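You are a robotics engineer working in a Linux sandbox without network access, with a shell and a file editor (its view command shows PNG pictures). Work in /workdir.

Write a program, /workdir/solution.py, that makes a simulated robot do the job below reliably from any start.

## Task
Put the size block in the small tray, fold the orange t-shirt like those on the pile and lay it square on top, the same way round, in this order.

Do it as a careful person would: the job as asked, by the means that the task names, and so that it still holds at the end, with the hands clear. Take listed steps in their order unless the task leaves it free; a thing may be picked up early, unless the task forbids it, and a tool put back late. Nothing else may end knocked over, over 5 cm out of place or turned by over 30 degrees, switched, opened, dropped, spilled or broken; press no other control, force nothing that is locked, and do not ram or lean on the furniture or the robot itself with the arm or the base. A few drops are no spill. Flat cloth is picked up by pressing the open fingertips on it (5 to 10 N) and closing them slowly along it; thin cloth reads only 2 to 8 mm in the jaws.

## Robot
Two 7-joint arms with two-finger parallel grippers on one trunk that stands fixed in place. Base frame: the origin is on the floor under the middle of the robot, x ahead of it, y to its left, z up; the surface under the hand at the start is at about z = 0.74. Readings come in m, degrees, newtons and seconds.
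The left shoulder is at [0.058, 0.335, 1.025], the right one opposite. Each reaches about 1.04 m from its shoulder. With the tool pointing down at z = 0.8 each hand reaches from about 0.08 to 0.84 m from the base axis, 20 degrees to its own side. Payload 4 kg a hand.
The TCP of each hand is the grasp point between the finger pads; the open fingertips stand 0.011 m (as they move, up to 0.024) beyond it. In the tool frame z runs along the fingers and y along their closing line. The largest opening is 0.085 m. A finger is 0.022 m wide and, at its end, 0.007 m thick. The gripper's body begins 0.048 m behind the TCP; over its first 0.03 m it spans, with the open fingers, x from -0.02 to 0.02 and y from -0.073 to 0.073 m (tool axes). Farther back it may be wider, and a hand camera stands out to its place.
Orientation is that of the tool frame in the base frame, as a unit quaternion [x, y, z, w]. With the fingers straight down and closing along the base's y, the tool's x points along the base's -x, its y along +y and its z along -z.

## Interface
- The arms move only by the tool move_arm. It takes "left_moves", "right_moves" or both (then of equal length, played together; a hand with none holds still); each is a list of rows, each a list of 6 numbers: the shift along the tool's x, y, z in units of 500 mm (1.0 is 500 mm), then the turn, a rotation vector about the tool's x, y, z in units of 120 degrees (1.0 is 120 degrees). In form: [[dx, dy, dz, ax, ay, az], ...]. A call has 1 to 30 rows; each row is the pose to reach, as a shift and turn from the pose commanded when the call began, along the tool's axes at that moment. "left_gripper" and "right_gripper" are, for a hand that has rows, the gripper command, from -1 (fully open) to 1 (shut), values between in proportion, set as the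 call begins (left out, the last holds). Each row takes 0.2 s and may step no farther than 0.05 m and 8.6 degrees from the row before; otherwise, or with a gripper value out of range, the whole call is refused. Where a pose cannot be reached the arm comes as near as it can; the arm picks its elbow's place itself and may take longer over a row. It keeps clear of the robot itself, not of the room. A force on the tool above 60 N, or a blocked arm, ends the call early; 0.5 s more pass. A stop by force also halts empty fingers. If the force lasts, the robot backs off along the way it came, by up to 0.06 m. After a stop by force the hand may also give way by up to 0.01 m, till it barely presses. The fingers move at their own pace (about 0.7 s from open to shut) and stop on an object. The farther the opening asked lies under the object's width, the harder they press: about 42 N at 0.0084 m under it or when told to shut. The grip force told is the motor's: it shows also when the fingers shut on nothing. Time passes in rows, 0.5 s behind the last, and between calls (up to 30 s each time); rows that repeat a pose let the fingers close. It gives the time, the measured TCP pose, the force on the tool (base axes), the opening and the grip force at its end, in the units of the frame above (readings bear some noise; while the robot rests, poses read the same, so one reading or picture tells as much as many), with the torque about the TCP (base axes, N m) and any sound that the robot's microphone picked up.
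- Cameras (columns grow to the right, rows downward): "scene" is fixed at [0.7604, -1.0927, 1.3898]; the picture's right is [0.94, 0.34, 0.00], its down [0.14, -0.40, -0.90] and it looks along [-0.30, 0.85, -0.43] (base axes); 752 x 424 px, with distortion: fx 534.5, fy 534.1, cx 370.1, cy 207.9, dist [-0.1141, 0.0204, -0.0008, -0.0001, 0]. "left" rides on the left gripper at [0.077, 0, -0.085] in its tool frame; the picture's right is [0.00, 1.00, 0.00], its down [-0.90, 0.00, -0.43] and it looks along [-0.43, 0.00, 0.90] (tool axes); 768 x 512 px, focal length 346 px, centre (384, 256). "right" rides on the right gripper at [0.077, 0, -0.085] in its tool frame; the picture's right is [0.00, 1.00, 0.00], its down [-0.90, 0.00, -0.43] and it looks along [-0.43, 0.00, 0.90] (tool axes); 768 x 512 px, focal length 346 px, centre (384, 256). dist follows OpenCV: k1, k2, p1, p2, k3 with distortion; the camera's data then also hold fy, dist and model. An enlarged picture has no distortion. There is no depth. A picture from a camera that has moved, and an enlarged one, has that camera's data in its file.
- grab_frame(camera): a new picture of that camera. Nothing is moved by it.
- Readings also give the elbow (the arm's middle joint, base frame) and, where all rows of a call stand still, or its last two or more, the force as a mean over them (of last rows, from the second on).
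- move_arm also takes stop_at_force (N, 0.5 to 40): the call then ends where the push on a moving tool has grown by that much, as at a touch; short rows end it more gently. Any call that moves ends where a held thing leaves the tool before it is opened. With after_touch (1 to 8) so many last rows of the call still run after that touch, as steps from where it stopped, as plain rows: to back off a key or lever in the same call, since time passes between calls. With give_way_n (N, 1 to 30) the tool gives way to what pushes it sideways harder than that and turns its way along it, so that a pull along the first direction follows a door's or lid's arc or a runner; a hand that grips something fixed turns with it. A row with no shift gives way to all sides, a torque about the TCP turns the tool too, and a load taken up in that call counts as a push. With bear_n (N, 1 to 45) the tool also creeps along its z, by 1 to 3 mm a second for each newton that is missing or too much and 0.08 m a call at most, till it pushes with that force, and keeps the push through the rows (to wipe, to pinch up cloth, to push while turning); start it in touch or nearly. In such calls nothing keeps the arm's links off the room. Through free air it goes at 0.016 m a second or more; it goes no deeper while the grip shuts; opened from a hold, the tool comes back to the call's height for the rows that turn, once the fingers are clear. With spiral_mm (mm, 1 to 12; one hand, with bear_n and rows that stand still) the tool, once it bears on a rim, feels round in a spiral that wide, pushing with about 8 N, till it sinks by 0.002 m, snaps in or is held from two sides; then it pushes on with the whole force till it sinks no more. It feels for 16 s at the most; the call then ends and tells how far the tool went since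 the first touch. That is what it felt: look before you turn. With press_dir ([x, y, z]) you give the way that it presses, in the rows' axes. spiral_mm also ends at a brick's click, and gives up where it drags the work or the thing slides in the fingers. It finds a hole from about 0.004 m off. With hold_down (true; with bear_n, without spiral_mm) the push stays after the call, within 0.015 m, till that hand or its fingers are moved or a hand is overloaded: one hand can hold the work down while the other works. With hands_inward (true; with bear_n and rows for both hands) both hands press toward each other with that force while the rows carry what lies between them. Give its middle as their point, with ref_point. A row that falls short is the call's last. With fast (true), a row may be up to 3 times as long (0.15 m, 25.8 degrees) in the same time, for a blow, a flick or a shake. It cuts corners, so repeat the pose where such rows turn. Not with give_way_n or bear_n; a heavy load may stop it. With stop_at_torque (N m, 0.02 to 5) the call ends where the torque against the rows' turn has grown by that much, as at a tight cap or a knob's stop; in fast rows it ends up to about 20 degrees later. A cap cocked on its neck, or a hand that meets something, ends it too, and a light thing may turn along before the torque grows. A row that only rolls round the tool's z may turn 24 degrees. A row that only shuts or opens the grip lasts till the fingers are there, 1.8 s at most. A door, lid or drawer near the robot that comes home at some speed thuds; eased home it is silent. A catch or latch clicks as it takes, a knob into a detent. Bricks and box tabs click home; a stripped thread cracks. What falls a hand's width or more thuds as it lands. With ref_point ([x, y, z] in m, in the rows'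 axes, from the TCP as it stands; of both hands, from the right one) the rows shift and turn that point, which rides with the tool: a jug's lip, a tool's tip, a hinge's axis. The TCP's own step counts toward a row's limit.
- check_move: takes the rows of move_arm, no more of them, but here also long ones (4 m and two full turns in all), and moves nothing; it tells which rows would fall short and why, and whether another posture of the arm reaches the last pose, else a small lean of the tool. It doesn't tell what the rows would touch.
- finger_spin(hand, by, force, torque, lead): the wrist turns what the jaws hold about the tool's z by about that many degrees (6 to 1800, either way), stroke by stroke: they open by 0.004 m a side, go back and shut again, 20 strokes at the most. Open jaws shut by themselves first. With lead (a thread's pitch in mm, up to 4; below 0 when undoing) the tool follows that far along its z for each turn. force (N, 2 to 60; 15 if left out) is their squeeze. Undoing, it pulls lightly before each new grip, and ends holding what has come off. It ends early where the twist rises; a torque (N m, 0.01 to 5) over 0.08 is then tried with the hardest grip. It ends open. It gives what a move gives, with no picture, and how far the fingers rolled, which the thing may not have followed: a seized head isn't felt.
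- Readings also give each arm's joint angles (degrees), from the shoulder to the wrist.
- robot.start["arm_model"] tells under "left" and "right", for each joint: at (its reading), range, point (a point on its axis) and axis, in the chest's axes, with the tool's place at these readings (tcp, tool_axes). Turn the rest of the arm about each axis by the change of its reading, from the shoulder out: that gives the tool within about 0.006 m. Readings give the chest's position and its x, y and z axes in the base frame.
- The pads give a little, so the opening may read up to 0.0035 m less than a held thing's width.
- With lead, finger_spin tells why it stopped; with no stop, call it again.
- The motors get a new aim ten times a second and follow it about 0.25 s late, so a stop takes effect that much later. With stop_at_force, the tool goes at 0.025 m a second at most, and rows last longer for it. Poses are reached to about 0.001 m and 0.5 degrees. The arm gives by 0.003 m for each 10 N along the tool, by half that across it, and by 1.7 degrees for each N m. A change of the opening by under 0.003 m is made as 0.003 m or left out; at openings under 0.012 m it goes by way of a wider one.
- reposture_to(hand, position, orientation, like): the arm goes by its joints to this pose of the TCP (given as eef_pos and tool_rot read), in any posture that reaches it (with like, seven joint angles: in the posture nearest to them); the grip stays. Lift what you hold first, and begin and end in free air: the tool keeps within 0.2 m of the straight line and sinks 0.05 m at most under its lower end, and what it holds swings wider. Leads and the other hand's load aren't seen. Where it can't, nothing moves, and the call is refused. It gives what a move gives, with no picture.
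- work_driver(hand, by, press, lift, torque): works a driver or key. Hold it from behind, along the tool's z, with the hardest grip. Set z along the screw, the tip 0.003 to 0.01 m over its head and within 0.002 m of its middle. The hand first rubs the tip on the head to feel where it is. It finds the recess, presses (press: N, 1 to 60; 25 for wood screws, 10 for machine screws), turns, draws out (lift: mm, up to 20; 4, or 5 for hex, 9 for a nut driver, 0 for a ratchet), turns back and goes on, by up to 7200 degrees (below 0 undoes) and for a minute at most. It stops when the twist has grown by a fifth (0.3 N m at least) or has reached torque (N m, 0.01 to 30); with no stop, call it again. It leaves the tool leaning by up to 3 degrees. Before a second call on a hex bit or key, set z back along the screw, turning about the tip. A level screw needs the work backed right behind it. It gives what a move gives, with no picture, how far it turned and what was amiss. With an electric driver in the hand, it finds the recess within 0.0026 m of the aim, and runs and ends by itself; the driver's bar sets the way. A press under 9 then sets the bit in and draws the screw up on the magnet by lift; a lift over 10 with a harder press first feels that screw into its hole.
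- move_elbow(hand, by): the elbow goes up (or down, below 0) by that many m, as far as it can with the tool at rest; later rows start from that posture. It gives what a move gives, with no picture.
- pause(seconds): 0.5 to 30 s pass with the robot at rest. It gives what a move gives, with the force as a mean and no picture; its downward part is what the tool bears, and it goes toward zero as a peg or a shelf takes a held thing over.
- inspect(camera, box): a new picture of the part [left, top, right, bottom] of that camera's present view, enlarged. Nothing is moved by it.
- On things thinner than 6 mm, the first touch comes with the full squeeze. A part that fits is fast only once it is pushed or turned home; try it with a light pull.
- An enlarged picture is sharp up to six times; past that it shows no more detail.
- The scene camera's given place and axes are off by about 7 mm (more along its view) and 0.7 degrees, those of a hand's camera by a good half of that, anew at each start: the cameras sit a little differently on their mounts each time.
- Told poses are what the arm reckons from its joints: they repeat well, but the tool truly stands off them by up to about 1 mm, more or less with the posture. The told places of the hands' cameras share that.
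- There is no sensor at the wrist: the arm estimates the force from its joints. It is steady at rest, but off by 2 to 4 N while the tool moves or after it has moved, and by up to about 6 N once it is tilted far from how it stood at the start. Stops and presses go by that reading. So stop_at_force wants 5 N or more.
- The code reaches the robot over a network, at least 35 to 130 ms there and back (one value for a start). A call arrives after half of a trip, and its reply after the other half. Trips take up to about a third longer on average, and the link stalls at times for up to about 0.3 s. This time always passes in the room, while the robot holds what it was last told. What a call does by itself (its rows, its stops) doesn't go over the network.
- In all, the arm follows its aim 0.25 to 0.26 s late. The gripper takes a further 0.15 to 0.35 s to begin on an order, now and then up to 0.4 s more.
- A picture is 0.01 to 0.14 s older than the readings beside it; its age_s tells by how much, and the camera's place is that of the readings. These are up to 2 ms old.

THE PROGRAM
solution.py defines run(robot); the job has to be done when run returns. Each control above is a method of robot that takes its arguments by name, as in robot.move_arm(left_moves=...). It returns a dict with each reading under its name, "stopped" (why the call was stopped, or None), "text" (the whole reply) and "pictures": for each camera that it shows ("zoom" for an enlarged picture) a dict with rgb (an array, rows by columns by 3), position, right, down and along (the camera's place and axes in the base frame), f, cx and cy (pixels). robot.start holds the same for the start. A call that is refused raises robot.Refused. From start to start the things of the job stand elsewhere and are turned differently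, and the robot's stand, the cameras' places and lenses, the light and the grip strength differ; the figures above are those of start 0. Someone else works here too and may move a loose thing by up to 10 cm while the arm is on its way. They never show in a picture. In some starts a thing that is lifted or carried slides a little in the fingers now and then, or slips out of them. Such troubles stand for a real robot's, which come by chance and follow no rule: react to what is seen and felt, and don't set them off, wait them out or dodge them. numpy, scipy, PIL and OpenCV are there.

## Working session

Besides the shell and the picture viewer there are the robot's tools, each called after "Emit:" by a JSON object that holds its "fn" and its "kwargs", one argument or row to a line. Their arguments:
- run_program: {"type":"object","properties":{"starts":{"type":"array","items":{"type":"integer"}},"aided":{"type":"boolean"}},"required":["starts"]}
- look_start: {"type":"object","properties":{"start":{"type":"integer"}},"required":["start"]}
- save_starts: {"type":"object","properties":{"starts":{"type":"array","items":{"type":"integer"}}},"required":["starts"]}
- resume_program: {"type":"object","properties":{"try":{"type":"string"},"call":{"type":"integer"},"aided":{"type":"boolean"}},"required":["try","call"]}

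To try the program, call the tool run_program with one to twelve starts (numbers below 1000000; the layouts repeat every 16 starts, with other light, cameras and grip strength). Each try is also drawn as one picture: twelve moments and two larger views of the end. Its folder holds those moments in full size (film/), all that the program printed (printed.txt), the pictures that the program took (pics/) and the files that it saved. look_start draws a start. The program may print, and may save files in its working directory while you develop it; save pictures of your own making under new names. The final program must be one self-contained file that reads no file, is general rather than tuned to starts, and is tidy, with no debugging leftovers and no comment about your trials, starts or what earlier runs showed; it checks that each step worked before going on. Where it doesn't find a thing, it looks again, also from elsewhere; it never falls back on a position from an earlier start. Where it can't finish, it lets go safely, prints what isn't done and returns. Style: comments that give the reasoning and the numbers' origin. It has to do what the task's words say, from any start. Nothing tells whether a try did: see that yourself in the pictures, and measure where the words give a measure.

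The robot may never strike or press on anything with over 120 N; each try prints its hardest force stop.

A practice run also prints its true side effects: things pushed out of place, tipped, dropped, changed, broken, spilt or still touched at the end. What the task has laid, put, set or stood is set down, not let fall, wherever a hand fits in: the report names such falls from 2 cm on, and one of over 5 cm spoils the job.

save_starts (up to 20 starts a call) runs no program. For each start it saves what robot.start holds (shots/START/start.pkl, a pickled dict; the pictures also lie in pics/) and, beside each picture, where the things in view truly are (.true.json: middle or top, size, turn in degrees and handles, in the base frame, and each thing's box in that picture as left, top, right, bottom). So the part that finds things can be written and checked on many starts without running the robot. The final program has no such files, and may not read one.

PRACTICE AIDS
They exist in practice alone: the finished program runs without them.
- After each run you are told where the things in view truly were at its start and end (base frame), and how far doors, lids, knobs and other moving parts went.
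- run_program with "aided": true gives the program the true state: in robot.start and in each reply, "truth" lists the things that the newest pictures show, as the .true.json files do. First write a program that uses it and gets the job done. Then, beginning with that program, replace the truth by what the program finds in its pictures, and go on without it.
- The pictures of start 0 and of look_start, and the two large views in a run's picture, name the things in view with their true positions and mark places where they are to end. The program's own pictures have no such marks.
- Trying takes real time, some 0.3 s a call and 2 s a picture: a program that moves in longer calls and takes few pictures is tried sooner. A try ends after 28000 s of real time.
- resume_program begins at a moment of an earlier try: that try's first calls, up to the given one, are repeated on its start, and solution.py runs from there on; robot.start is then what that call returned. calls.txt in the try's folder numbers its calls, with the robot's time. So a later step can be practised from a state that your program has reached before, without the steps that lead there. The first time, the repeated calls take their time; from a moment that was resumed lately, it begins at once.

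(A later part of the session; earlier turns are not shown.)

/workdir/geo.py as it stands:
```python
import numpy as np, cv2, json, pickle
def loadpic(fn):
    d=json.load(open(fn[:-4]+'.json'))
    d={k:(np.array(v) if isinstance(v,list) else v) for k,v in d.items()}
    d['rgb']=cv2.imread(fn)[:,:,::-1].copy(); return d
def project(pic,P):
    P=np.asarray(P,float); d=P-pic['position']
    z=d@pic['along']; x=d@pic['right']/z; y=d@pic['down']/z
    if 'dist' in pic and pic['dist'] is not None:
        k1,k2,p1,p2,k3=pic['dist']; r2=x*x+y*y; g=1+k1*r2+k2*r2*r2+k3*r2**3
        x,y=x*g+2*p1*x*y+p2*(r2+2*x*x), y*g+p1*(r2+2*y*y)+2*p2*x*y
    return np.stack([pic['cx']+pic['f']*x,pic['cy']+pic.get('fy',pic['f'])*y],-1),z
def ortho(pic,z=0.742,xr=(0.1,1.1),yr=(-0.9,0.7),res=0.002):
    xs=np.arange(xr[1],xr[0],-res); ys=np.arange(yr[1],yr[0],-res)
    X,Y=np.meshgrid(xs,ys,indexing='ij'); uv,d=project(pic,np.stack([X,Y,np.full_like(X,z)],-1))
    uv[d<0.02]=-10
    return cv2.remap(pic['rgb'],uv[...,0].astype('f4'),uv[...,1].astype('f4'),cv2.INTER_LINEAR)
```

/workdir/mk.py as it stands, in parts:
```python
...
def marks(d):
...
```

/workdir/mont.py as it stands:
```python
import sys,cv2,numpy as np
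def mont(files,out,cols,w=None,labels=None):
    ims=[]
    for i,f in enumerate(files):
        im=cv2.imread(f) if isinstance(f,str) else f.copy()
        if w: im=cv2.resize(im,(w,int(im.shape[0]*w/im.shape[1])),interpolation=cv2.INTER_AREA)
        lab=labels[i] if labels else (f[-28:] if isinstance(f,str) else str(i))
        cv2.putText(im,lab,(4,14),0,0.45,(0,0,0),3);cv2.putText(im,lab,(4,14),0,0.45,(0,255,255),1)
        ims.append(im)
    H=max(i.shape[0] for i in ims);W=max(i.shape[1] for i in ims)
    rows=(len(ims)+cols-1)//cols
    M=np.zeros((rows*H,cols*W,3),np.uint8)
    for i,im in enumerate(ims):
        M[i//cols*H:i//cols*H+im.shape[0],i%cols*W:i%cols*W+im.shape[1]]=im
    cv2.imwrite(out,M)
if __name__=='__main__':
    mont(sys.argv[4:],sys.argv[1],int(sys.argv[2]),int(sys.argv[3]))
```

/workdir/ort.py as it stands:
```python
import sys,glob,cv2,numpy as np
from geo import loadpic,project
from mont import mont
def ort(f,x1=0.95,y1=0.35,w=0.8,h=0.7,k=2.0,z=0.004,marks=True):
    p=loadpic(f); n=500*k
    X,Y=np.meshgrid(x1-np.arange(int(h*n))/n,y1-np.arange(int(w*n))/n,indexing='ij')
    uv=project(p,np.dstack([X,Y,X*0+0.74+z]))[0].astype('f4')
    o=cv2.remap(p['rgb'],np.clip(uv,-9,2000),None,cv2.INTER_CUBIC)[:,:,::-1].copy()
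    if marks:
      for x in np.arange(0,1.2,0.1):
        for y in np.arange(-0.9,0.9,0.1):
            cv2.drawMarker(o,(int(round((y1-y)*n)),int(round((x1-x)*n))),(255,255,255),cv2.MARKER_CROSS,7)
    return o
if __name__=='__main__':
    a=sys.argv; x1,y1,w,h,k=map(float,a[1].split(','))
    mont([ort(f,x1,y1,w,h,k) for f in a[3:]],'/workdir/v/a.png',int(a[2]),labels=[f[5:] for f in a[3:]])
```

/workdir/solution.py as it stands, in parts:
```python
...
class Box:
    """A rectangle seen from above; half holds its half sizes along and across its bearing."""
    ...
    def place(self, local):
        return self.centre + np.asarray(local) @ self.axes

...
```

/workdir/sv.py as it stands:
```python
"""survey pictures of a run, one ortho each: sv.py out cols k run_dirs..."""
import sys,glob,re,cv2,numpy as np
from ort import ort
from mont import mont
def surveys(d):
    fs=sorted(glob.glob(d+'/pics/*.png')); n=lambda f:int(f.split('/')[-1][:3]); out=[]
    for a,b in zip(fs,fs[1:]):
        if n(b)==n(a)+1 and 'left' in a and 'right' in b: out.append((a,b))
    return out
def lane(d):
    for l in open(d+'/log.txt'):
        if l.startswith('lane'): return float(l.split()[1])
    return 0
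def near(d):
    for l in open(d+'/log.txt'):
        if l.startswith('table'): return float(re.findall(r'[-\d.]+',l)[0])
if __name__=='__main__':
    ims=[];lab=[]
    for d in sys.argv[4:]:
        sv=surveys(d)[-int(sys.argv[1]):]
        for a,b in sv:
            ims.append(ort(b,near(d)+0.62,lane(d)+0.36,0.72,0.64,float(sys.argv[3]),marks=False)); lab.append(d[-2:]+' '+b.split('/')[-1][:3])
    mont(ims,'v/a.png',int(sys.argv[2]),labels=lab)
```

View /workdir/v/a.png

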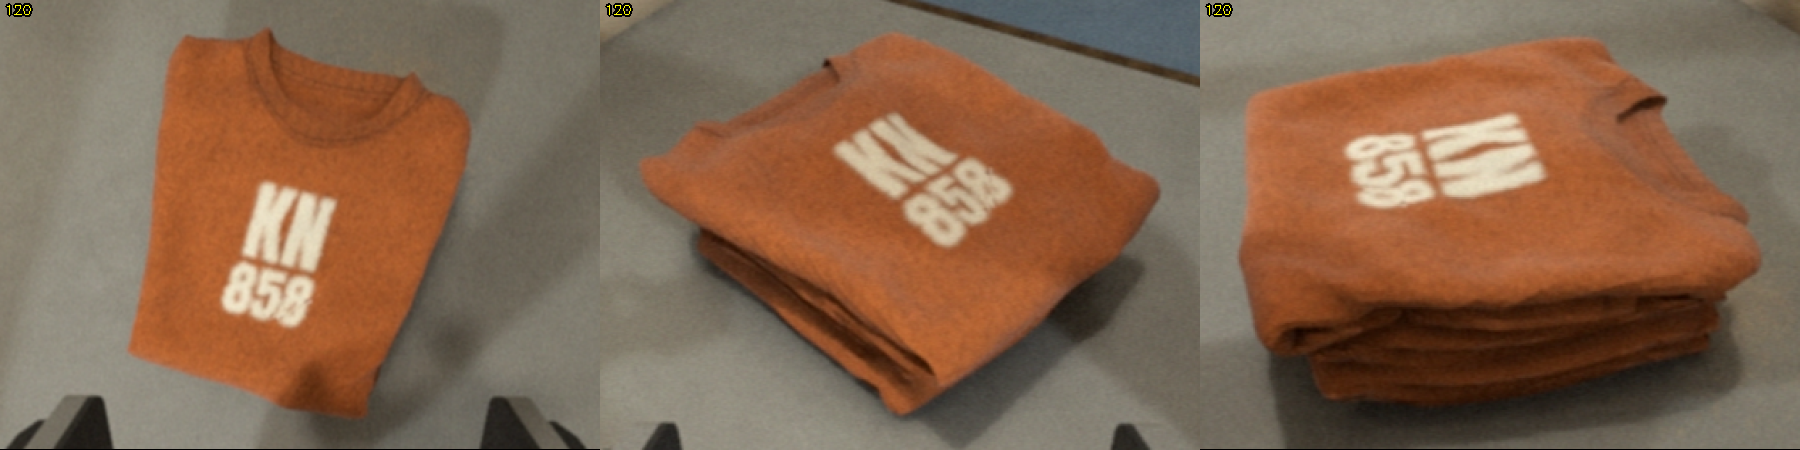

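```bash
cd /workdir && cat parts/40_bench.py; ls runs/027_start120/pics/*right.png | tail -20
```

```text
# ---------------------------------------------------------------- the table and the hard things on it

RIM = 0.016  # Height of the tray.
BLOCK = 0.018  # Thickness of the block.
LANE = 0.30  # Half the shirt's span over the sleeves, and 3 cm to spare.


def camera_pose(xy, height, head=0.0, lean=22.0):
    """The TCP's pose that puts the hand's camera above xy."""
    R = frame(head, lean)
    return at(xy, height) - R @ CAMERA, R


class Bench:
    """Looks at the table, and handles the block and the tray."""

    def __init__(self, robot):
        self.arms = Arms(robot)
        self.grey, self.mount = {}, dict.fromkeys(HANDS, np.zeros(6))
        self.table = self.pile = self.pile_top = self.pile_print = self.tray_home = None
        self.tray_aside = False

    @property
    def near(self):
        return self.table.centre[0] - self.table.half[0]

    @property
    def lane(self):
        """y of the line along which the shirt is worked: as near to the pile as the sleeves allow."""
        return self.pile.corners()[:, 1].max() + LANE

    def view(self, hand):
        self.arms.call('grab_frame', camera=hand)
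        view = View(self.arms.state['pictures'][hand], self.arms.width(hand), self.grey.get(hand), self.mount[hand])
        self.grey[hand] = view.grey
        return view

    def overhead(self, poses):
        """Takes both hands up to those poses, with the fingers opened out of the cameras' sight."""
        self.arms.rise(HANDS)
        # Turning a hand on its way up would draw the elbow inward.
        if any(self.arms.pos(h)[2] < TABLE + 0.3 and apart(self.arms.rot(h), poses[h][1]) > 45 for h in HANDS):
            self.arms.move({h: [(poses[h][0] + [0, 0.04 * SIDE[h], -0.1], None)] for h in HANDS})
        self.arms.move({h: [poses[h]] for h in HANDS}, jaws=dict.fromkeys(HANDS, OPEN), rest=1)

    def survey(self, y, ahead=0.2):
        """Both cameras look down from either side of y, so far ahead of the table's near edge."""
        self.overhead({h: camera_pose([self.near + ahead, y + 0.14 * SIDE[h]], 0.58) for h in HANDS})
        return [self.view(h) for h in HANDS]

    def stand_by(self, hand):
        """The pose in which a hand leaves the table to the other."""
        return np.array([0.38, 0.58 * SIDE[hand], 1.2]), frame(0, 10)

    def let_go(self):
        """Sets whatever the hands hold down on the free middle of the table, and lifts them clear."""
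        arms = self.arms
        held = [h for h in HANDS if arms.holds(h)]
        if len(held) == 1:
            free = OTHER[held[0]]
            arms.hold([free], jaws=JAWS)
            arms.rise([free])
            arms.move({free: [self.stand_by(free)]})
        if held:
            middle = np.mean([arms.pos(h)[:2] for h in held], axis=0)
            shift = np.array([self.near + 0.2, self.lane if self.pile_print is not None else self.table.centre[1]]) - middle
            # What is still on the table is let go where it is.
            if max(arms.pos(h)[2] for h in held) > TABLE + 0.06:
                arms.move({h: [(at(arms.pos(h)[:2] + shift, z), None) for z in (max(arms.pos(h)[2] - TABLE, 0.15), 0.1)] for h in held}, speed=0.2)
                arms.move({h: [(at(arms.pos(h), 0.024), None)] for h in held}, speed=0.05, stop_at_force=6)
            arms.hold(held, jaws=min(OPEN, max(arms.width(h) for h in held) + 0.02))
        arms.rise(HANDS)

    def sweep(self, first):
        """Surveys from more and more places, for as long as the caller goes on looking."""
        for aside, ahead in ((first, 0.2), (-first, 0.2), (first, 0.1), (0.0, 0.3), (1.5 * first, 0.3), (-first, 0.1)):
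            yield self.survey(self.table.centre[1] + aside, ahead)

    def get_ready(self):
        """Brings both arms into a posture from which the wrists can turn both ways, and measures the table."""
        arms = self.arms
        poses = {h: camera_pose([0.45, 0.17 * SIDE[h]], 0.62, 0, 20) for h in HANDS}
        arms.move({h: [(np.array([0.42, 0.28 * SIDE[h], 1.2]), None)] for h in HANDS})
        for hand in HANDS:
            arms.repose(hand, *poses[hand])
        views = []
        for lean in (18, 40):
            arms.move({h: [camera_pose([0.45, 0.17 * SIDE[h]], 0.62, 0, lean)] for h in HANDS},
                      jaws=dict.fromkeys(HANDS, OPEN), rest=1)
            views += [self.view(h) for h in HANDS]
        self.table = table_top(views)
        log('table', self.table.centre - self.table.half, self.table.centre + self.table.half)
        if self.table.half.min() < 0.25:
            raise Trouble('the table was not made out')

    def tray_in(self, views):
        blue = largest(merged(views, 'blue', RIM) & self.above_table(0), 0.002)
        tray = blue is not None and Box.fit(filled(hull(GRID[blue])))
        whole = tray and np.any([v.plan('clear', RIM) for v in views], axis=0)[grown(blue, 0.004)].all()
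        return tray if whole and 0.035 < tray.half.min() and tray.half.max() < 0.07 else None

    def above_table(self, height):
        """The part of the map where something that high is seen against the table, not the floor or the wall."""
        return filled(self.table.corners(-0.004 - 0.9 * height))

    def block_in(self, views, height):
        yellow = largest(merged(views, 'yellow', height) & self.above_table(height), 0.0006)
        block = yellow is not None and Box.fit(filled(hull(GRID[yellow])))
        return block if block and block.half.max() < 0.04 else None

    def find_tray(self):
        for views in self.sweep(0.25):
            tray = self.tray_in(views)
            if tray:
                return tray
        raise Trouble('the tray was not found')

    def find_block(self):
        """The block's top and its height: the one at which both cameras see yellow in the same place."""
        heights = np.arange(0.01, 0.14, 0.005)
        for views in self.sweep(0.25 if self.pile else -0.2):
            shared = [area(views[0].plan('yellow', h) & views[1].plan('yellow', h) & self.above_table(h)) for h in heights]
            height = heights[np.argmax(shared)]
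            block = max(shared) > 0.0005 and self.block_in(views, height)
            if block:
                return block, height
        raise Trouble('the block was not found')

    def close_look(self, hand, xy, height, head, find):
        """Looks at a thing from 0.26 m above, and follows it until it lies where the last look put it."""
        def look(distance):
            # The thing is kept 15 degrees above the picture's middle: half way from the fingers to the upper border.
            poses = [camera_pose(xy - distance * np.tan(np.radians(lean - 10)) * way(head), height + distance, head, lean)
                     for lean in (15, 5, 25, 35, 45)]
            self.arms.move({hand: [min(poses, key=lambda pose: max(strain(hand, *pose), 0))]}, speed=0.22 if self.arms.holds(hand) else 0.5, rest=1)
            return find([self.view(hand)])

        for _ in range(4):
            box = look(0.26)
            log('  close look', xy, box and (box.centre, box.angle, box.half))
            if box and np.linalg.norm(box.centre - xy) < 0.02:
                return box
            box = box or look(0.45)
            if not box:
                break
            xy = box.centre
        raise Trouble('a thing is no longer where it was seen')

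    def pick_block(self, block, height, lean):
        """Takes the block by two sides with the right hand. Returns the height of what it lay on."""
        arms, hand = self.arms, 'right'
        radial = block.facing(bearing(block.centre - SHOULDER[hand][:2])).angle
        head = next((a for a in (radial, radial + 90, radial - 90) if HEADS[0] <= -a <= HEADS[1]
                     and strain(hand, at(block.centre, height), frame(a, lean)) <= 0), radial)
        arms.move({'left': [self.stand_by('left')], hand: [camera_pose(block.centre, height + 0.3, head, lean)]},
                  jaws={hand: OPEN})
        block = self.close_look(hand, block.centre, height, head, lambda v: self.block_in(v, height)).facing(head)
        # The leaning fingertips reach ahead of the TCP; they are to close on the block's middle.
        xy, R = block.point(-0.014 * np.sin(np.radians(lean))), frame(block.angle, lean)
        span = 2 * block.half[1]
        arms.move({hand: [(at(xy, height + 0.04), R)]}, speed=0.2, jaws={hand: span + 0.025})
        arms.move({hand: [(at(xy, max(height - 0.03, 0.012)), R)]}, speed=0.05, stop_at_force=5)
        felt = arms.pos(hand)[2] - TABLE
        arms.move({hand: [(at(xy, felt + 0.007), R)]}, speed=0.05)
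        arms.hold([hand], jaws=0.0)
        carry(arms, {hand: [(at(xy, max(felt, 0.09) + 0.06), R)]}, speed=0.15)
        if arms.width(hand) < 0.012:
            raise Trouble('the block is not in the fingers')
        return felt - 0.019

    def set_block(self, tray, lean):
        """Sets the block down in the tray, lengthwise where the arm's reach allows it."""
        arms, hand = self.arms, 'right'
        held = arms.width(hand)

        def best_head(tray):
            radial = bearing(tray.centre - SHOULDER[hand][:2])
            heads = [a for a in radial + np.arange(-50, 50, 2.5) if strain(hand, at(tray.centre, 0.025), frame(a, lean)) <= 0]
            return min(heads or [radial], key=lambda a: abs(wrap(a - tray.angle, 90)) + 0.1 * abs(wrap(a - tray.angle - 90, 180)))

        # The way over passes 4 cm above the heap.
        head = best_head(tray)
        carry(arms, {hand: [(at(tray.centre - 0.11 * way(head), 0.15), frame(head, lean))]}, speed=0.22, soft=True)
        tray = self.close_look(hand, tray.centre, 0.04, head, self.tray_in)
        head = best_head(tray)
        xy, R = tray.centre - 0.014 * np.sin(np.radians(lean)) * way(head), frame(head, lean)
        carry(arms, {hand: [(at(xy, 0.13), R), (at(xy, 0.05), R)]}, speed=0.2)
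        arms.move({hand: [(at(xy, 0.012), R)]}, speed=0.05, stop_at_force=5)
        release(arms, [hand], held + 0.011)
        return tray

    def block_to_tray(self):
        for _ in range(5):
            try:
                tray = self.find_tray()
                block, height = self.find_block()
                log('tray', tray.centre, tray.angle, tray.half, 'block', block.centre, block.angle, block.half, height)
                if height < 0.045 and tray.distance(block.corners()).max() < 0.005:
                    return block
                # The block stays level, so it is picked with the lean that the far tray will need.
                radial = bearing(tray.centre - SHOULDER['right'][:2])
                lean = min([s[1] + 5 for s in stances('right', tray.centre, [radial], least=20)] + [55])
                ground = self.pick_block(block, height, lean)
                if self.pile is None:
                    self.pile, self.pile_top = block, ground
                self.set_block(tray, lean)
            except Trouble as trouble:
                log('trouble', trouble)
                self.let_go()
        raise Trouble('the block is not in the tray')

    def look_down(self, xy, height):
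        """The right camera's view from above xy, with the left hand out of its way."""
        self.overhead({'right': camera_pose(xy, height, 0, 16), 'left': camera_pose([0.5, max(xy[1] + 0.35, 0.12)], 0.58)})
        return self.view('right')

    def measure_pile(self):
        """The top shirt's rectangle, with its bearing toward the collar.

        From right above, the lower shirts hide behind the top one. The print lies toward the folded end.
        """
        centre, middle = self.pile.centre, self.pile_top - 0.012
        for ahead, height in ((-0.05, 0.5), (-0.05, 0.5), (-0.1, 0.55), (-0.03, 0.48)):
            view = self.look_down(centre + [ahead, 0], height)
            orange = view.plan('orange', middle) & view.plan('clear', middle)
            whole = ndimage.binary_fill_holes(orange)
            # Shrinking by 4 cm parts the pile from cloth that touches it.
            core = largest(grown(whole, -0.04) & (np.linalg.norm(GRID - centre, axis=-1) < 0.15), 0.01)
            if core is None:
                continue
            pile = Box.fit(whole & grown(core, 0.052))
            marks = GRID[view.plan('white', self.pile_top) & (pile.distance(GRID) < -0.02)]
            moved, centre = np.linalg.norm(pile.centre - centre), pile.centre
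            log('pile', pile.centre, pile.angle, pile.half, len(marks), marks.mean(0) if len(marks) else 0, self.pile_top)
            if moved < 0.04 and len(marks) > 50:
                # The rounded edges stand out by some mm beyond the rectangle that most of the outline lies on.
                self.pile = Box(pile.centre, pile.angle, pile.half + 0.004).facing(bearing(pile.centre - marks.mean(0)))
                self.pile_print = marks.mean(0)
                return
        raise Trouble('the pile was not made out')

    def feel_pile(self):
        """Finds the pile's height by touching its middle."""
        arms, xy, R = self.arms, self.pile.centre, frame(0, 20)
        arms.move({'right': [(at(xy, 0.14), R)]}, jaws={'right': JAWS})
        arms.move({'right': [(at(xy, 0.04), R)]}, speed=0.05, stop_at_force=5)
        log('felt', self.pile_top, arms.pos('right')[2] - TABLE - TIPS)
        self.pile_top = arms.pos('right')[2] - TABLE - TIPS
        arms.rise(['right'], 0.25)

    def calibrate(self, block):
        """Finds how the cameras sit on their mounts: the left looks at the block from several sides, the right at the print."""
        marks = {'left': (block.centre, BLOCK + 0.004, 'yellow'), 'right': (self.pile_print, self.pile_top, 'white')}
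        sightings = {h: [] for h in HANDS}
        for head, height, offset in ((0, 0.22, (-0.04, 0)), (85, 0.22, (0, -0.04)), (85, 0.46, (-0.18, -0.1)), (0, 0.46, (-0.2, -0.17)),
                                     (0, 0.46, (-0.12, 0.17)), (-85, 0.46, (-0.18, 0.1)), (-85, 0.22, (0, 0.04))):
            self.arms.move({h: [camera_pose(np.maximum(xy + offset, [min(xy[0] - 0.04, 0.36), -1]), z + height, head, 20)]
                            for h, (xy, z, _) in marks.items()}, rest=2)
            for hand, (xy, z, layer) in marks.items():
                view = self.view(hand)
                spots = view.plan(layer, z) & (np.linalg.norm(GRID - xy, axis=-1) < 0.075)
                if area(spots) > 0.0008:
                    spots = filled(hull(GRID[spots]))
                    if view.plan('clear', z)[grown(spots, 0.004)].all():
                        sightings[hand].append((view, at(GRID[spots].mean(0), z)))
        for hand in HANDS:
            error = mount_error(sightings[hand]) if len(sightings[hand]) >= 4 else None
            if error is not None:
                self.mount[hand] = error

    def slide_tray(self, tray, goal):
        """The left hand takes the tray by a wall, beside the block, and slides it to the goal (a Box)."""
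        arms, hand = self.arms, 'left'
        arms.rise(HANDS)
        head = bearing(tray.centre - SHOULDER[hand][:2]) / 2
        arms.move({hand: [camera_pose(tray.centre, 0.4, head, 15)], 'right': [self.stand_by('right')]}, jaws={hand: OPEN})
        tray = self.close_look(hand, tray.centre, RIM, head, self.tray_in)
        block = self.block_in([self.view(hand)], BLOCK + 0.004)
        if not block or tray.distance(block.centre) > 0:
            raise Trouble('the block is not in the tray')
        turn, options = wrap(goal.angle - tray.angle, 180), []
        for quarter in range(4):
            here = tray.facing(tray.angle + 90 * quarter)
            there = Box(goal.centre, here.angle + turn, here.half)
            for side, along in itertools.product((-1, 1), (-1, -0.5, 0, 0.5, 1)):
                # The finger is 22 mm wide and stays 12 mm from the corner; the wall is 3 mm thick.
                spot = along * (here.half[0] - 0.028), side * (here.half[1] - 0.002)
                finger = [here.point(spot[0] + a, spot[1] - side * 0.016) for a in (-0.012, 0, 0.012)]
                leans = [s[1] for box in (here, there) for s in stances(hand, box.point(*spot), [box.angle], least=10)]
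                if len(leans) == 2:
                    room = min(block.distance(finger).min(), 0.012)
                    options.append((room - 0.0002 * max(leans) - 0.001 * abs(along), here, there, spot, max(leans)))
        if not options:
            raise Trouble('the tray is out of reach')
        _, here, there, spot, lean = max(options, key=lambda o: o[0])
        log('  tray grip', _, here.angle, spot, lean, turn)
        spot = spot[0] - TIPS * np.sin(np.radians(lean)) * 0.7, spot[1]
        R, grip = frame(here.angle, lean), TIPS + 0.008
        arms.move({hand: [(at(here.point(*spot), 0.11), R), (at(here.point(*spot), grip + 0.022), R)]}, speed=0.2, jaws={hand: 0.018})
        arms.move({hand: [(at(here.point(*spot), grip), R)]}, speed=0.05, stop_at_force=5)
        if arms.pos(hand)[2] - TABLE < grip + 0.005:
            arms.hold([hand], jaws=0.0)
            if arms.width(hand) > 0.0007:
                arms.move({hand: [(at(there.point(*spot), grip + 0.001), frame(there.angle, lean))]}, speed=0.12, soft=True)
        release(arms, [hand], 0.016)

    def bring_tray(self, goal):
        for _ in range(4):
            tray = self.find_tray()
            log('tray', tray.centre, tray.angle, 'goal', goal.centre, goal.angle)
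            if np.linalg.norm(tray.centre - goal.centre) < 0.018 and abs(wrap(tray.angle - goal.angle, 180)) < 12:
                return
            self.slide_tray(tray, goal)
        raise Trouble('the tray could not be slid')

    def make_room(self):
        """Slides the tray out of the place where the shirt will be spread, by as little as will do."""
        tray = self.find_tray()
        square = Box(tray.centre, 90 * round(tray.angle / 90), tray.half)
        x, y = GRID[..., 0] - self.near, GRID[..., 1] - self.lane
        free = outside((y < 0.21) | (y < LANE - 0.01) & (x < 0.33))
        spots = GRID[::5, ::5].reshape(-1, 2)
        corners = spots[:, None] + square.corners() - tray.centre
        # It stays 1.5 cm inside the table's edges, and leaves the hand 6 cm to the wall.
        fits = (self.table.distance(corners).max(1) < -0.015) & (corners[..., 0].max(1) < self.near + 2 * self.table.half[0] - 0.06)
        room = np.minimum(sample(free, corners).min(1), 0.025)
        best = np.argmax(np.where(fits, room - 0.04 * np.linalg.norm(spots - tray.centre, axis=1), -9))
        log('lane', self.lane, 'room now', sample(free, tray.corners()).min(), 'then', room[best], spots[best])
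        if sample(free, tray.corners()).min() < min(0.005, room[best] - 0.01):
            self.tray_home, self.tray_aside = self.tray_home or tray, True
            self.bring_tray(Box(spots[best], square.angle, tray.half))

    def restore_tray(self, cloth=None):
        """Slides the tray back, unless points of the cloth are in the way; it may stop 2.5 cm short of its place for them."""
        for short in (0.0, 0.012, 0.025):
            if self.tray_aside:
                goal = Box(self.tray_home.centre + [0, short], self.tray_home.angle, self.tray_home.half)
                if cloth is None or goal.distance(cloth).min() > 0.008:
                    self.bring_tray(goal)
                    self.tray_aside = False
runs/027_start120/pics/512_right.png
runs/027_start120/pics/515_right.png
runs/027_start120/pics/518_right.png
runs/027_start120/pics/521_right.png
runs/027_start120/pics/535_right.png
runs/027_start120/pics/541_right.png
runs/027_start120/pics/556_right.png
runs/027_start120/pics/559_right.png
runs/027_start120/pics/561_right.png
runs/027_start120/pics/564_right.png
runs/027_start120/pics/582_right.png
runs/027_start120/pics/585_right.png
runs/027_start120/pics/587_right.png
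runs/027_start120/pics/589_right.png
runs/027_start120/pics/609_right.png
runs/027_start120/pics/613_right.png
runs/027_start120/pics/615_right.png
runs/027_start120/pics/617_right.png
runs/027_start120/pics/619_right.png
runs/027_start120/pics/621_right.png
```

```bash
cd /workdir && cat > zb.py <<'E'
"""zoomed sleeves before SMOOTH in the shirt's frame, with a grid of marks"""
import sys,re
from mk import *
from geo import loadpic,project
import solution as S
ims=[];lab=[]
for d in sys.argv[2:]:
    M=[m for m in marks(d) if re.match('SHIRT|SMOOTH',m[0])]
    idx=[i for i,m in enumerate(M) if m[0].startswith('SMOOTH')][:int(sys.argv[1])]
    for i in idx:
        l,a,b=M[i-1]
        g=re.search(r'pose \[ *(\S+) +(\S+) *\] (\S+)',l); pose=S.Box(np.array([float(g[1]),float(g[2])]),float(g[3]))
        for side,f in ((1,a),(-1,b)):
            p=loadpic(f); n=1100
            D,A=np.meshgrid(0.30-np.arange(int(0.28*n))/n,0.28-np.arange(int(0.2*n))/n,indexing='ij')
            P=pose.place(np.dstack([D,A*side]).reshape(-1,2)).reshape(*D.shape,2)
            uv=project(p,np.dstack([P,D*0+0.746]))[0].astype('f4')
            o=cv2.remap(p['rgb'],uv,None,cv2.INTER_CUBIC)[:,:,::-1].copy()
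            o=np.clip(o.astype(float)*(215/np.percentile(o[...,2],95)),0,255).astype(np.uint8)
            for x in (0.05,0.1,0.15,0.2,0.25):
                for y in (0.1,0.15,0.2,0.25): cv2.circle(o,(int((0.28-y)*n),int((0.3-x)*n)),1,(255,255,255),-1)
            ims.append(o); lab.append(d[-3:]+' '+f.split('/')[-1][:5])
mont(ims,'v/a.png',8,labels=lab)
E
python zb.py 2 runs/027_start12{1,2,3,4,5,6,8,9} && echo ok
```

```text
Traceback (most recent call last):
  File "/workdir/zb.py", line 14, in <module>
    p=loadpic(f); n=1100
  File "/workdir/geo.py", line 3, in loadpic
    d=json.load(open(fn[:-4]+'.json'))
                     ~~^^^^^
TypeError: 'NoneType' object is not subscriptable
```

```bash
cd /workdir && sed -i 's/p=loadpic(f); n=1100/f=f or a or b; p=loadpic(f); n=1100/' zb.py && python zb.py 2 runs/027_start12{1,2,3,4,5,6,8,9} && echo ok
```

```text
ok
```

View /workdir/v/a.png

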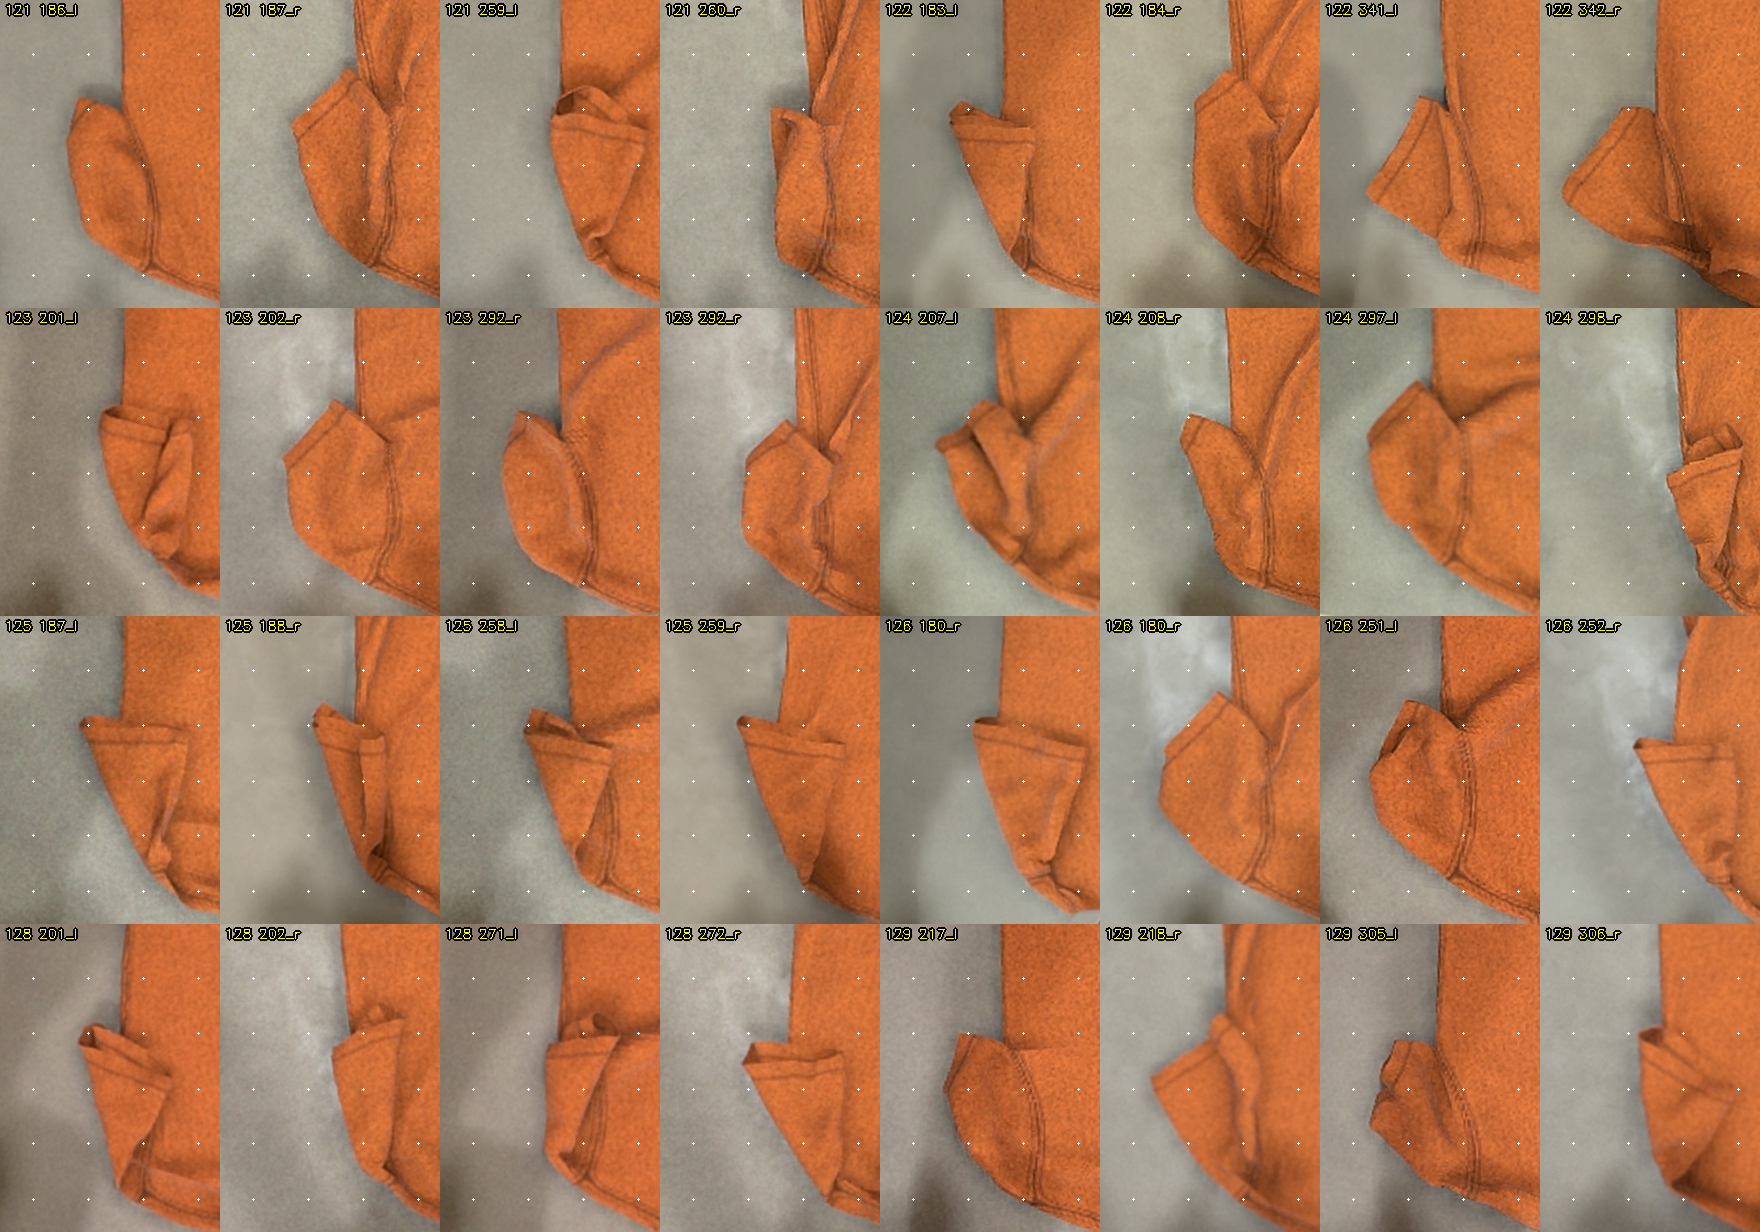

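```bash
cd /workdir && cat mk.sh; cat parts/x5.py; cat t5.py | head -30; grep -n -E ' 29[0-9]\.[0-9] s' runs/027_start125/calls.txt; grep -E '^(table|lane|pile|SHIRT)' runs/027_start125/log.txt | head -12 | cut -c1-200
```

```text
cat parts/00_trace.py parts/[1-8]*.py parts/${1:-90_run}.py > solution.py; python -m py_compile solution.py


LAYOUTS = [([0.632, -0.028], [0.571, -0.35], -68.0), ([0.617, 0.048], [0.547, -0.325], -115.0), ([0.477, 0.123], [0.46, -0.329], -104.0), ([0.489, -0.071], [0.52, -0.554], -66.0), ([0.488, 0.038], [0.558, -0.332], -77.0), ([0.669, -0.149], [0.596, -0.514], -96.0), ([0.481, -0.01], [0.594, -0.306], -74.0), ([0.592, -0.001], [(0.686), (-0.445)], -93.0), ([0.496, -0.068], [0.486, -0.425], -105.0), ([0.426, -0.18], [0.54, -0.532], -80.0), ([0.501, -0.061], [0.593, -0.424], -105.0), ([0.538, -0.094], [0.589, -0.338], -96.0), ([0.711, -0.076], [0.615, -0.42], -114.0), ([0.529, -0.011], [0.556, -0.392], -81.0), ([0.666, -0.119], [(0.711), (-0.387)], -75.0), ([0.584, -0.053], [0.654, -0.477], -82.0)]


def run(robot):
    global SWINGS, ATTEMPTS, ARC, COLLAR_OVER, BRUSH
    np.set_printoptions(precision=3, suppress=True)
    job = Folder(robot)
    key = np.array(truth(job.arms)['centre'][:2])
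    l = int(np.argmin([np.linalg.norm(key - t[0]) for t in LAYOUTS]))
    SWINGS = [[(0, 0), (45, 0), (33, 0), (-5, 0)], [(0, 25), (45, 0), (33, 0), (33, 0)], [(15, 15), (20, 5), (30, 0), (30, 0)], [(0, 0), (58, 0), (50, 0), (50, 0)]][l % 4]
    BRUSH = l % 4 in (1, 3)
    ARC, COLLAR_OVER = [(0.42, False), (0.75, True), (0.45, True)][l % 3]
    ATTEMPTS = 5
    log('variant', l, SWINGS, BRUSH, ARC, COLLAR_OVER)
    try:
        job.get_ready()
        block = job.block_to_tray()
        job.measure_pile()
        job.calibrate(block)
        job.measure_pile()
        job.make_room()
        job.tray_home = None
        job.fold()
    except Trouble as trouble:
        job.let_go()
        print('Not done:', trouble)
import glob,time,cv2,numpy as np,re,sys
import solution as S
from geo import loadpic
from mont import mont
from sv import surveys,lane,near
np.set_printoptions(precision=3,suppress=True)
def draw(shirt,x1,y1,w=0.72,h=0.64):
    im=np.zeros(shirt.mask.shape+(3,),np.uint8); im[shirt.mask]=(0,80,160)
    P=lambda p:tuple(np.round(S.cells(p)).astype(int).tolist())
    c=np.round(S.cells(shirt.marks)).astype(int); im[c[:,1],c[:,0]]=255
    yoke,off=shirt.yoke()
    if off<0.004:
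        for q in yoke.place(S.YOKE): cv2.circle(im,P(q),2,(0,255,0),-1)
    for a,b,f,l in shirt.sides(0.009):
        cv2.line(im,P(a),P(b),(255,255,0),1)
        if f: cv2.circle(im,P(a),5,(255,0,255),2)
    a=S.cells([x1,y1]).astype(int)
    return im[a[1]:a[1]+int(h/0.002),a[0]:a[0]+int(w/0.002)]
def folder(d):
    F=S.Folder.__new__(S.Folder); L=open(d+'/log.txt').read().split('\n')
    n=lambda l:[float(x) for x in re.findall(r'-?\d+\.?\d*',l)]
    t=n([l for l in L if l.startswith('table')][0]); F.table=S.Box(((t[0]+t[2])/2,(t[1]+t[3])/2),0,((t[2]-t[0])/2,(t[3]-t[1])/2))
    p=n([l for l in L if l.startswith('pile')][-1]); F.pile=S.Box(p[:2],p[2],np.array(p[3:5])+0.004); F.pile_top=0.062
    return F
if __name__=='__main__':
  ims=[];lab=[]
  for s,ns in ((33,(140,179,204,229,253,289)),(35,(147,183)),(38,(223,248,261)),(40,(178,215)),(47,(141,))):
    d=f'runs/020_start{s}'; F=folder(d)
    for n in ns:
        views=[S.View(loadpic(f),0.085) for f in (f'{d}/pics/{n-1:03d}_left.png',f'{d}/pics/{n:03d}_right.png')]
158:158 295.0 s reposture_to
159:159 299.4 s reposture_to
table [ 0.249 -0.729] [0.877 0.457]
pile [ 0.552 -0.394] 6.731527662278933 [0.113 0.102] 1059 [ 0.508 -0.394] 0.06050000000000001
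pile [ 0.555 -0.394] 7.0453540617548835 [0.112 0.101] 1057 [ 0.511 -0.394] 0.06230000000000004
lane 0.024352851359588257 room now -0.12681107 then 0.025 [0.48 0.39]
SHIRT area 0.031 front 0 wing 0.0101 amiss 0.1040 pose [ 0.124 -0.024] -9.6 span 0.179 -0.023 truth [[0.51, -0.059, 0.775], [0.497, -0.037, 0.741], [0.53, 0.03, 0.741], [0.57, -0.123, 0.751]]
SHIRT area 0.104 front 346 wing 0.0021 amiss 0.0507 pose [0.598 0.144] -148.0 span 0.22 -0.288 truth [[0.565, -0.016, 0.757], [0.339, -0.246, 0.75], [0.643, -0.079, 0.745], [0.339, 0.309, 0.767]]
SHIRT area 0.149 front 0 wing 0.0068 amiss 0.0009 pose [0.27  0.036] -3.2 span 0.207 -0.197 truth [[0.744, 0.156, 0.742], [0.729, -0.152, 0.747], [0.442, -0.113, 0.772], [0.462, 0.137, 0.758]]
SHIRT area 0.088 front 0 wing 0.0063 amiss 0.0524 pose [0.466 0.236] -83.4 span 0.21 -0.178 truth [[0.694, 0.07, 0.744], [0.63, -0.228, 0.747], [0.42, -0.226, 0.741], [0.405, -0.176, 0.782]]
SHIRT area 0.111 front 391 wing 0.0023 amiss 0.0477 pose [ 0.568 -0.138] 137.6 span 0.248 -0.269 truth [[0.344, 0.298, 0.763], [0.548, 0.063, 0.75], [0.338, -0.263, 0.751], [0.656, 0.142, 0.743]]
SHIRT area 0.154 front 0 wing 0.0063 amiss 0.0005 pose [0.276 0.023] 1.8 span 0.205 -0.212 truth [[0.747, 0.196, 0.742], [0.753, -0.109, 0.746], [0.453, -0.089, 0.753], [0.439, 0.154, 0.756]]
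SHIRT area 0.132 front 0 wing 0.0049 amiss 0.0210 pose [0.258 0.084] 4.2 span 0.236 -0.263 truth [[0.676, 0.281, 0.752], [0.718, -0.023, 0.746], [0.406, -0.165, 0.746], [0.447, 0.323, 0.764]]
SHIRT area 0.117 front 0 wing 0.0027 amiss 0.0329 pose [0.617 0.2  ] -135.2 span 0.189 -0.284 truth [[0.5, 0.07, 0.742], [0.328, 0.3, 0.749], [0.656, 0.155, 0.747], [0.321, -0.23, 0.753]]
```

```bash
cd /workdir && cat t6.py; cat dry.py | head -80; grep -n -B12 -m1 '^SMOOTH' runs/027_start125/log.txt | cut -c1-150; sed -n 130,150p runs/027_start125/calls.txt
```

```text
import sys
from dry import *
from solution import *
from space import NEAR,things
np.set_printoptions(precision=3,suppress=True)
V=len(sys.argv)>3
S.log=print if V else (lambda *a:None)
def make(l):
    D=Dry({h:POSTURE for h in HANDS}); D.shorts=[]; job=Folder(D); T=things(l)
    job.table=Box((NEAR[l]+0.3125,-0.14),0,(0.3125,0.6)); job.view=lambda h:None
    P=T['folded orange t-shirt']; 
    yaw=P['yaw']
    job.pile=Box(P['centre'][:2],yaw+90,(0.118,0.106)); job.pile_top=0.06
    job.survey(job.lane)
    return D,job,T
def flat(pose,shape=SHAPE): return Shirt(filled(pose.place(shape)),np.zeros(GRID.shape[:2],bool))
def case(job,T,name):
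    c=np.array([job.near+0.3,job.lane])
    if name=='heap':
        sh=flat(Box(T['orange t-shirt']['centre'][:2],0),Box((0,0),0,(0.08,0.08)).corners())
        job.shirt_in=lambda v:flat(Box((max(job.near+0.2,0.46),job.lane+0.1),0),Box((0,0),0,(0.05,0.22)).corners())
        job.grasp_tip(sh,0); job.lay_by_trail()
    elif name.startswith('sh'):
        a,front=name[2:-1],name[-1]=='f'; a=float(a)
        pose=Box(c-(0.24 if abs(wrap(a,90))<5 else 0.16)*way(a),a); job.lay_by_shoulders(flat(pose).shoulders(pose),front)
    elif name=='fold':
        pose=Box((job.collar_x,job.lane),0)
        strip=Box(pose.point(0.245),0,(0.24,0.102))
        def fs(*a):
            job.survey(job.lane,*a[1:]); return flat(Box((0,0),0),strip.corners())
        job.find_shirt=fs
        job.find_shirt=lambda *a: fs(*a) if a else (job.survey(job.lane),flat(pose))[1]
        job.fold_side(pose,'left'); job.fold_side(pose,'right'); job.fold_collar(0)
        job.measure_pile=lambda:job.look_down(job.pile.centre-[0.05,0],0.5); job.find_bundle=lambda *a:(fs(0,0.3),Box(pose.point(0.385),0,(0.12,0.105)))[1]
        job.lay_on_pile(0,1); job.pat_down(); job.look_down(job.pile.centre-[0.05,0],0.5)
    elif name=='smooth':
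        S.SWEEP=0.01; pose=Box((job.collar_x,job.lane),0); job.smooth_sleeve(pose,'left'); job.smooth_sleeve(pose,'right')
    elif name=='off':
        job.shirt_in=lambda v:None; job.measure_pile=lambda:None; job.pile_print=1
        job.take_off_pile()
    elif name=='feel':
        job.look_down(job.pile.centre-[0.05,0],0.5); job.feel_pile()
    job.survey(job.lane)
for l in map(int,sys.argv[1].split(',')):
    for name in sys.argv[2].split(','):
        D,job,T=make(l); t=D.t; err=''
        try: case(job,T,name)
        except Trouble as e: err=str(e)
        print(l,name,'t %.0f'%(D.t-t),'gap %.3f@%.0f'%D.close,'sw',[round(swivel(job.arms.state,h)) for h in HANDS],err,D.shorts[:1],flush=True)
"""A kinematic stand-in for the robot: follows rows by least-norm IK, to see the postures."""
import numpy as np, ik, solution as S
from scipy.spatial.transform import Rotation as Rot
class Refused(Exception): pass
class Dry:
    Refused=Refused
    def __init__(s,q): s.q={h:np.array(q[h],float) for h in S.HANDS}; s.t=0; s.shut={h:False for h in S.HANDS}; s.close=(9,0); s.start=s.state('')
    def state(s,text):
        d=dict(clock=s.t,stopped=None,text=text)
        for h in S.HANDS:
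            p,R,pts,_=ik.fk(h,s.q[h])
            d.update({h+'_eef_pos':p,h+'_tool_rot':Rot.from_matrix(R).as_quat(),h+'_width':0.004,h+'_force':[0,0,0],h+'_joint angles':s.q[h].copy(),h+'_elbow':pts[3],h+'_gripper_force':40*s.shut[h]})
        return d
    def gap(s):
        """least distance between capsule models of the two arms"""
        pts={}
        for h in S.HANDS:
            p,R,P,_=ik.fk(h,s.q[h]); z=R[:,2]
            ball=[(p-0.0*z,0.02),(p+0.077*R[:,0]-0.085*z,0.03)]+[(p-d*z+a*R[:,1],0.028) for d in (0.06,0.09) for a in (-0.035,0.035)]+[(p-d*z,0.047) for d in (0.13,0.17,0.21,0.26,0.31)]
            ball+=[(P[3]+t*(P[5]-P[3]),0.055) for t in np.linspace(0,1,6)]
            pts[h]=(np.array([b[0] for b in ball]),np.array([b[1] for b in ball]))
        (a,ra),(b,rb)=pts.values()
        return (np.linalg.norm(a[:,None]-b[None],axis=-1)-ra[:,None]-rb[None]).min()
    def move_arm(s,**k):
        text=''; hs=[h for h in S.HANDS if h+'_moves' in k]; base={h:ik.fk(h,s.q[h])[:2] for h in hs}; last=dict(base)
        n=len(k[hs[0]+'_moves'])
        for i in range(n):
            for h in hs:
                p0,R0=base[h]; r=k[h+'_moves'][i]
                goal=(p0+R0@np.array(r[:3])*0.5,R0@Rot.from_rotvec(np.array(r[3:])*120,degrees=True).as_matrix())
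                for sh in (0.33,0.67,1): s.q[h],e=ik.ik(h,s.q[h],*S.between(last[h],goal,sh),n=10)
                last[h]=goal
                if e>0.004: text=f'{h} (row {i} short by {e:.3f} q {np.round(s.q[h])}'
            s.close=min(s.close,(s.gap(),s.t))
            if text: break
            if 'stop_at_force' in k and i>n/3: break
        for h in hs:
            if h+'_gripper' in k: s.shut[h]=k[h+'_gripper']>0.95
        s.t+=0.5+0.2*n
        if text: s.shorts.append((round(s.t,1),text))
        return s.state(text)
    shorts=[]
    def reposture_to(s,hand,position,orientation,like):
        s.q[hand],e=ik.ik(hand,like,np.array(position),Rot.from_quat(orientation).as_matrix(),n=200); s.t+=5
        return s.state('')
    def set_swivel(s,h,goal):
        p,R,_,_=ik.fk(h,s.q[h])
        for i in range(200):
            sw=S.swivel(s.state(''),h)
            if abs(sw-goal)<1: break
            P,Q,pts,ax=ik.fk(h,s.q[h]); J=np.vstack([np.cross(ax,P-pts).T,ax.T]); n=np.linalg.svd(J)[2][-1]
            q0=s.q[h].copy(); s.q[h]=q0+0.1*n; d=S.swivel(s.state(''),h)-sw
            s.q[h]=ik.ik(h,q0+np.sign(d*(goal-sw))*1.5*n,p,R)[0]
        return s.state('')
    def move_elbow(s,hand,by):
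        st=s.state(''); z=st[hand+'_elbow'][2]+by; sw=S.swivel(st,hand)
        for i in range(40):
            sw+=3*np.sign(-by)*np.sign(sw); st=s.set_swivel(hand,sw)
            if (st[hand+'_elbow'][2]-z)*by>=0 or abs(sw)<3: break
        s.t+=1; return st
124-   265.4 w1098 hold None  |l 0.419 0.258 0.766 F6.5 w40.0 q-37,71,-79,140,108,68,-92 s70 |r 0.617 0.034 0.767 F7.9 w40.8 q-1,86,-86,61,72,73,39 s8
125-   266.8 w1116 hold 0.0  |l 0.419 0.257 0.768 F8.4 w2.4 q-37,71,-79,140,108,68,-92 s70 |r 0.616 0.035 0.768 F7.6 w2.7 q-1,86,-86,62,73,72,39 s85
126-   272.4 w1189 move 20 rows  |l 0.811 0.178 1.205 F-1.1 w2.4 q-11,60,-109,30,80,83,67 s102 |r 0.810 -0.126 1.207 F0.0 w2.7 q-8,57,-96,29,68,77,64 
127-   276.8 w1242 move 19 rows  |l 0.346 0.175 0.770 F3.9 w2.4 q-32,88,-92,119,71,78,54 s90 |r 0.343 -0.124 0.771 F3.3 w2.4 q-24,87,-92,116,72,76,48 
128-   278.9 w1265 hold 0.025  |l 0.346 0.174 0.770 F-0.9 w25.1 q-32,87,-92,119,71,78,54 s91 |r 0.342 -0.123 0.771 F0.9 w25.7 q-24,87,-92,117,72,76,48
129-   279.9 w1274 move 2 rows  |l 0.346 0.175 0.838 F-1.9 w25.1 q-31,81,-99,116,62,82,55 s91 |r 0.344 -0.123 0.840 F0.7 w25.7 q-23,80,-99,114,63,81,4
130-   280.9 w1279 move 1 rows  |l 0.347 0.174 0.900 F0.4 w25.1 q-31,75,-106,112,54,87,56 s91 |r 0.344 -0.123 0.900 F-0.1 w25.7 q-24,75,-105,110,56,85
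131-   282.9 w1281 elbow 0.178  |l 0.347 0.174 0.900 F0.7 w25.1 q-33,47,-76,112,30,62,86 s50 |r 0.344 -0.123 0.899 F-0.1 w25.7 q-23,75,-105,110,56,85,
132-   285.0 w1283 elbow 0.175  |l 0.347 0.174 0.900 F-0.4 w25.1 q-33,47,-77,112,30,62,86 s51 |r 0.344 -0.123 0.900 F0.5 w25.7 q-25,48,-76,110,30,60,7
133-   286.3 w1284 move 3 rows  |l 0.409 0.205 1.113 F-2.1 w25.1 q-33,31,-71,76,10,97,104 s40 |r 0.409 -0.156 1.112 F-0.1 w25.7 q-25,32,-70,75,10,96,9
134-   289.3 w1288 move 9 rows  |l 0.410 0.164 1.212 F-0.9 w85.3 q-82,-34,-57,82,-37,94,14 s-68 |r 0.410 -0.116 1.212 F-1.2 w85.3 q-77,-30,-68,78,-30,
135-SHIRT area 0.149 front 0 wing 0.0068 amiss 0.0009 pose [0.27  0.036] -3.2 span 0.207 -0.197 truth [[0.744, 0.156, 0.742], [0.729, -0.152, 0.747], 
136:SMOOTH ['left', 'right']
130 235.8 s move_elbow
131 238.3 s move_arm
132 240.3 s move_arm
133 243.9 s move_arm
134 246.9 s move_arm
135 248.1 s move_arm
136 249.0 s move_arm
137 250.4 s move_arm
138 253.1 s move_arm
139 253.2 s grab_frame
140 253.4 s grab_frame
141 256.6 s move_elbow
142 259.7 s reposture_to
143 262.5 s move_arm
144 263.7 s move_arm
145 265.4 s move_arm
146 266.8 s move_arm
147 272.4 s move_arm
148 276.8 s move_arm
149 278.9 s move_arm
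150 279.9 s move_arm
```

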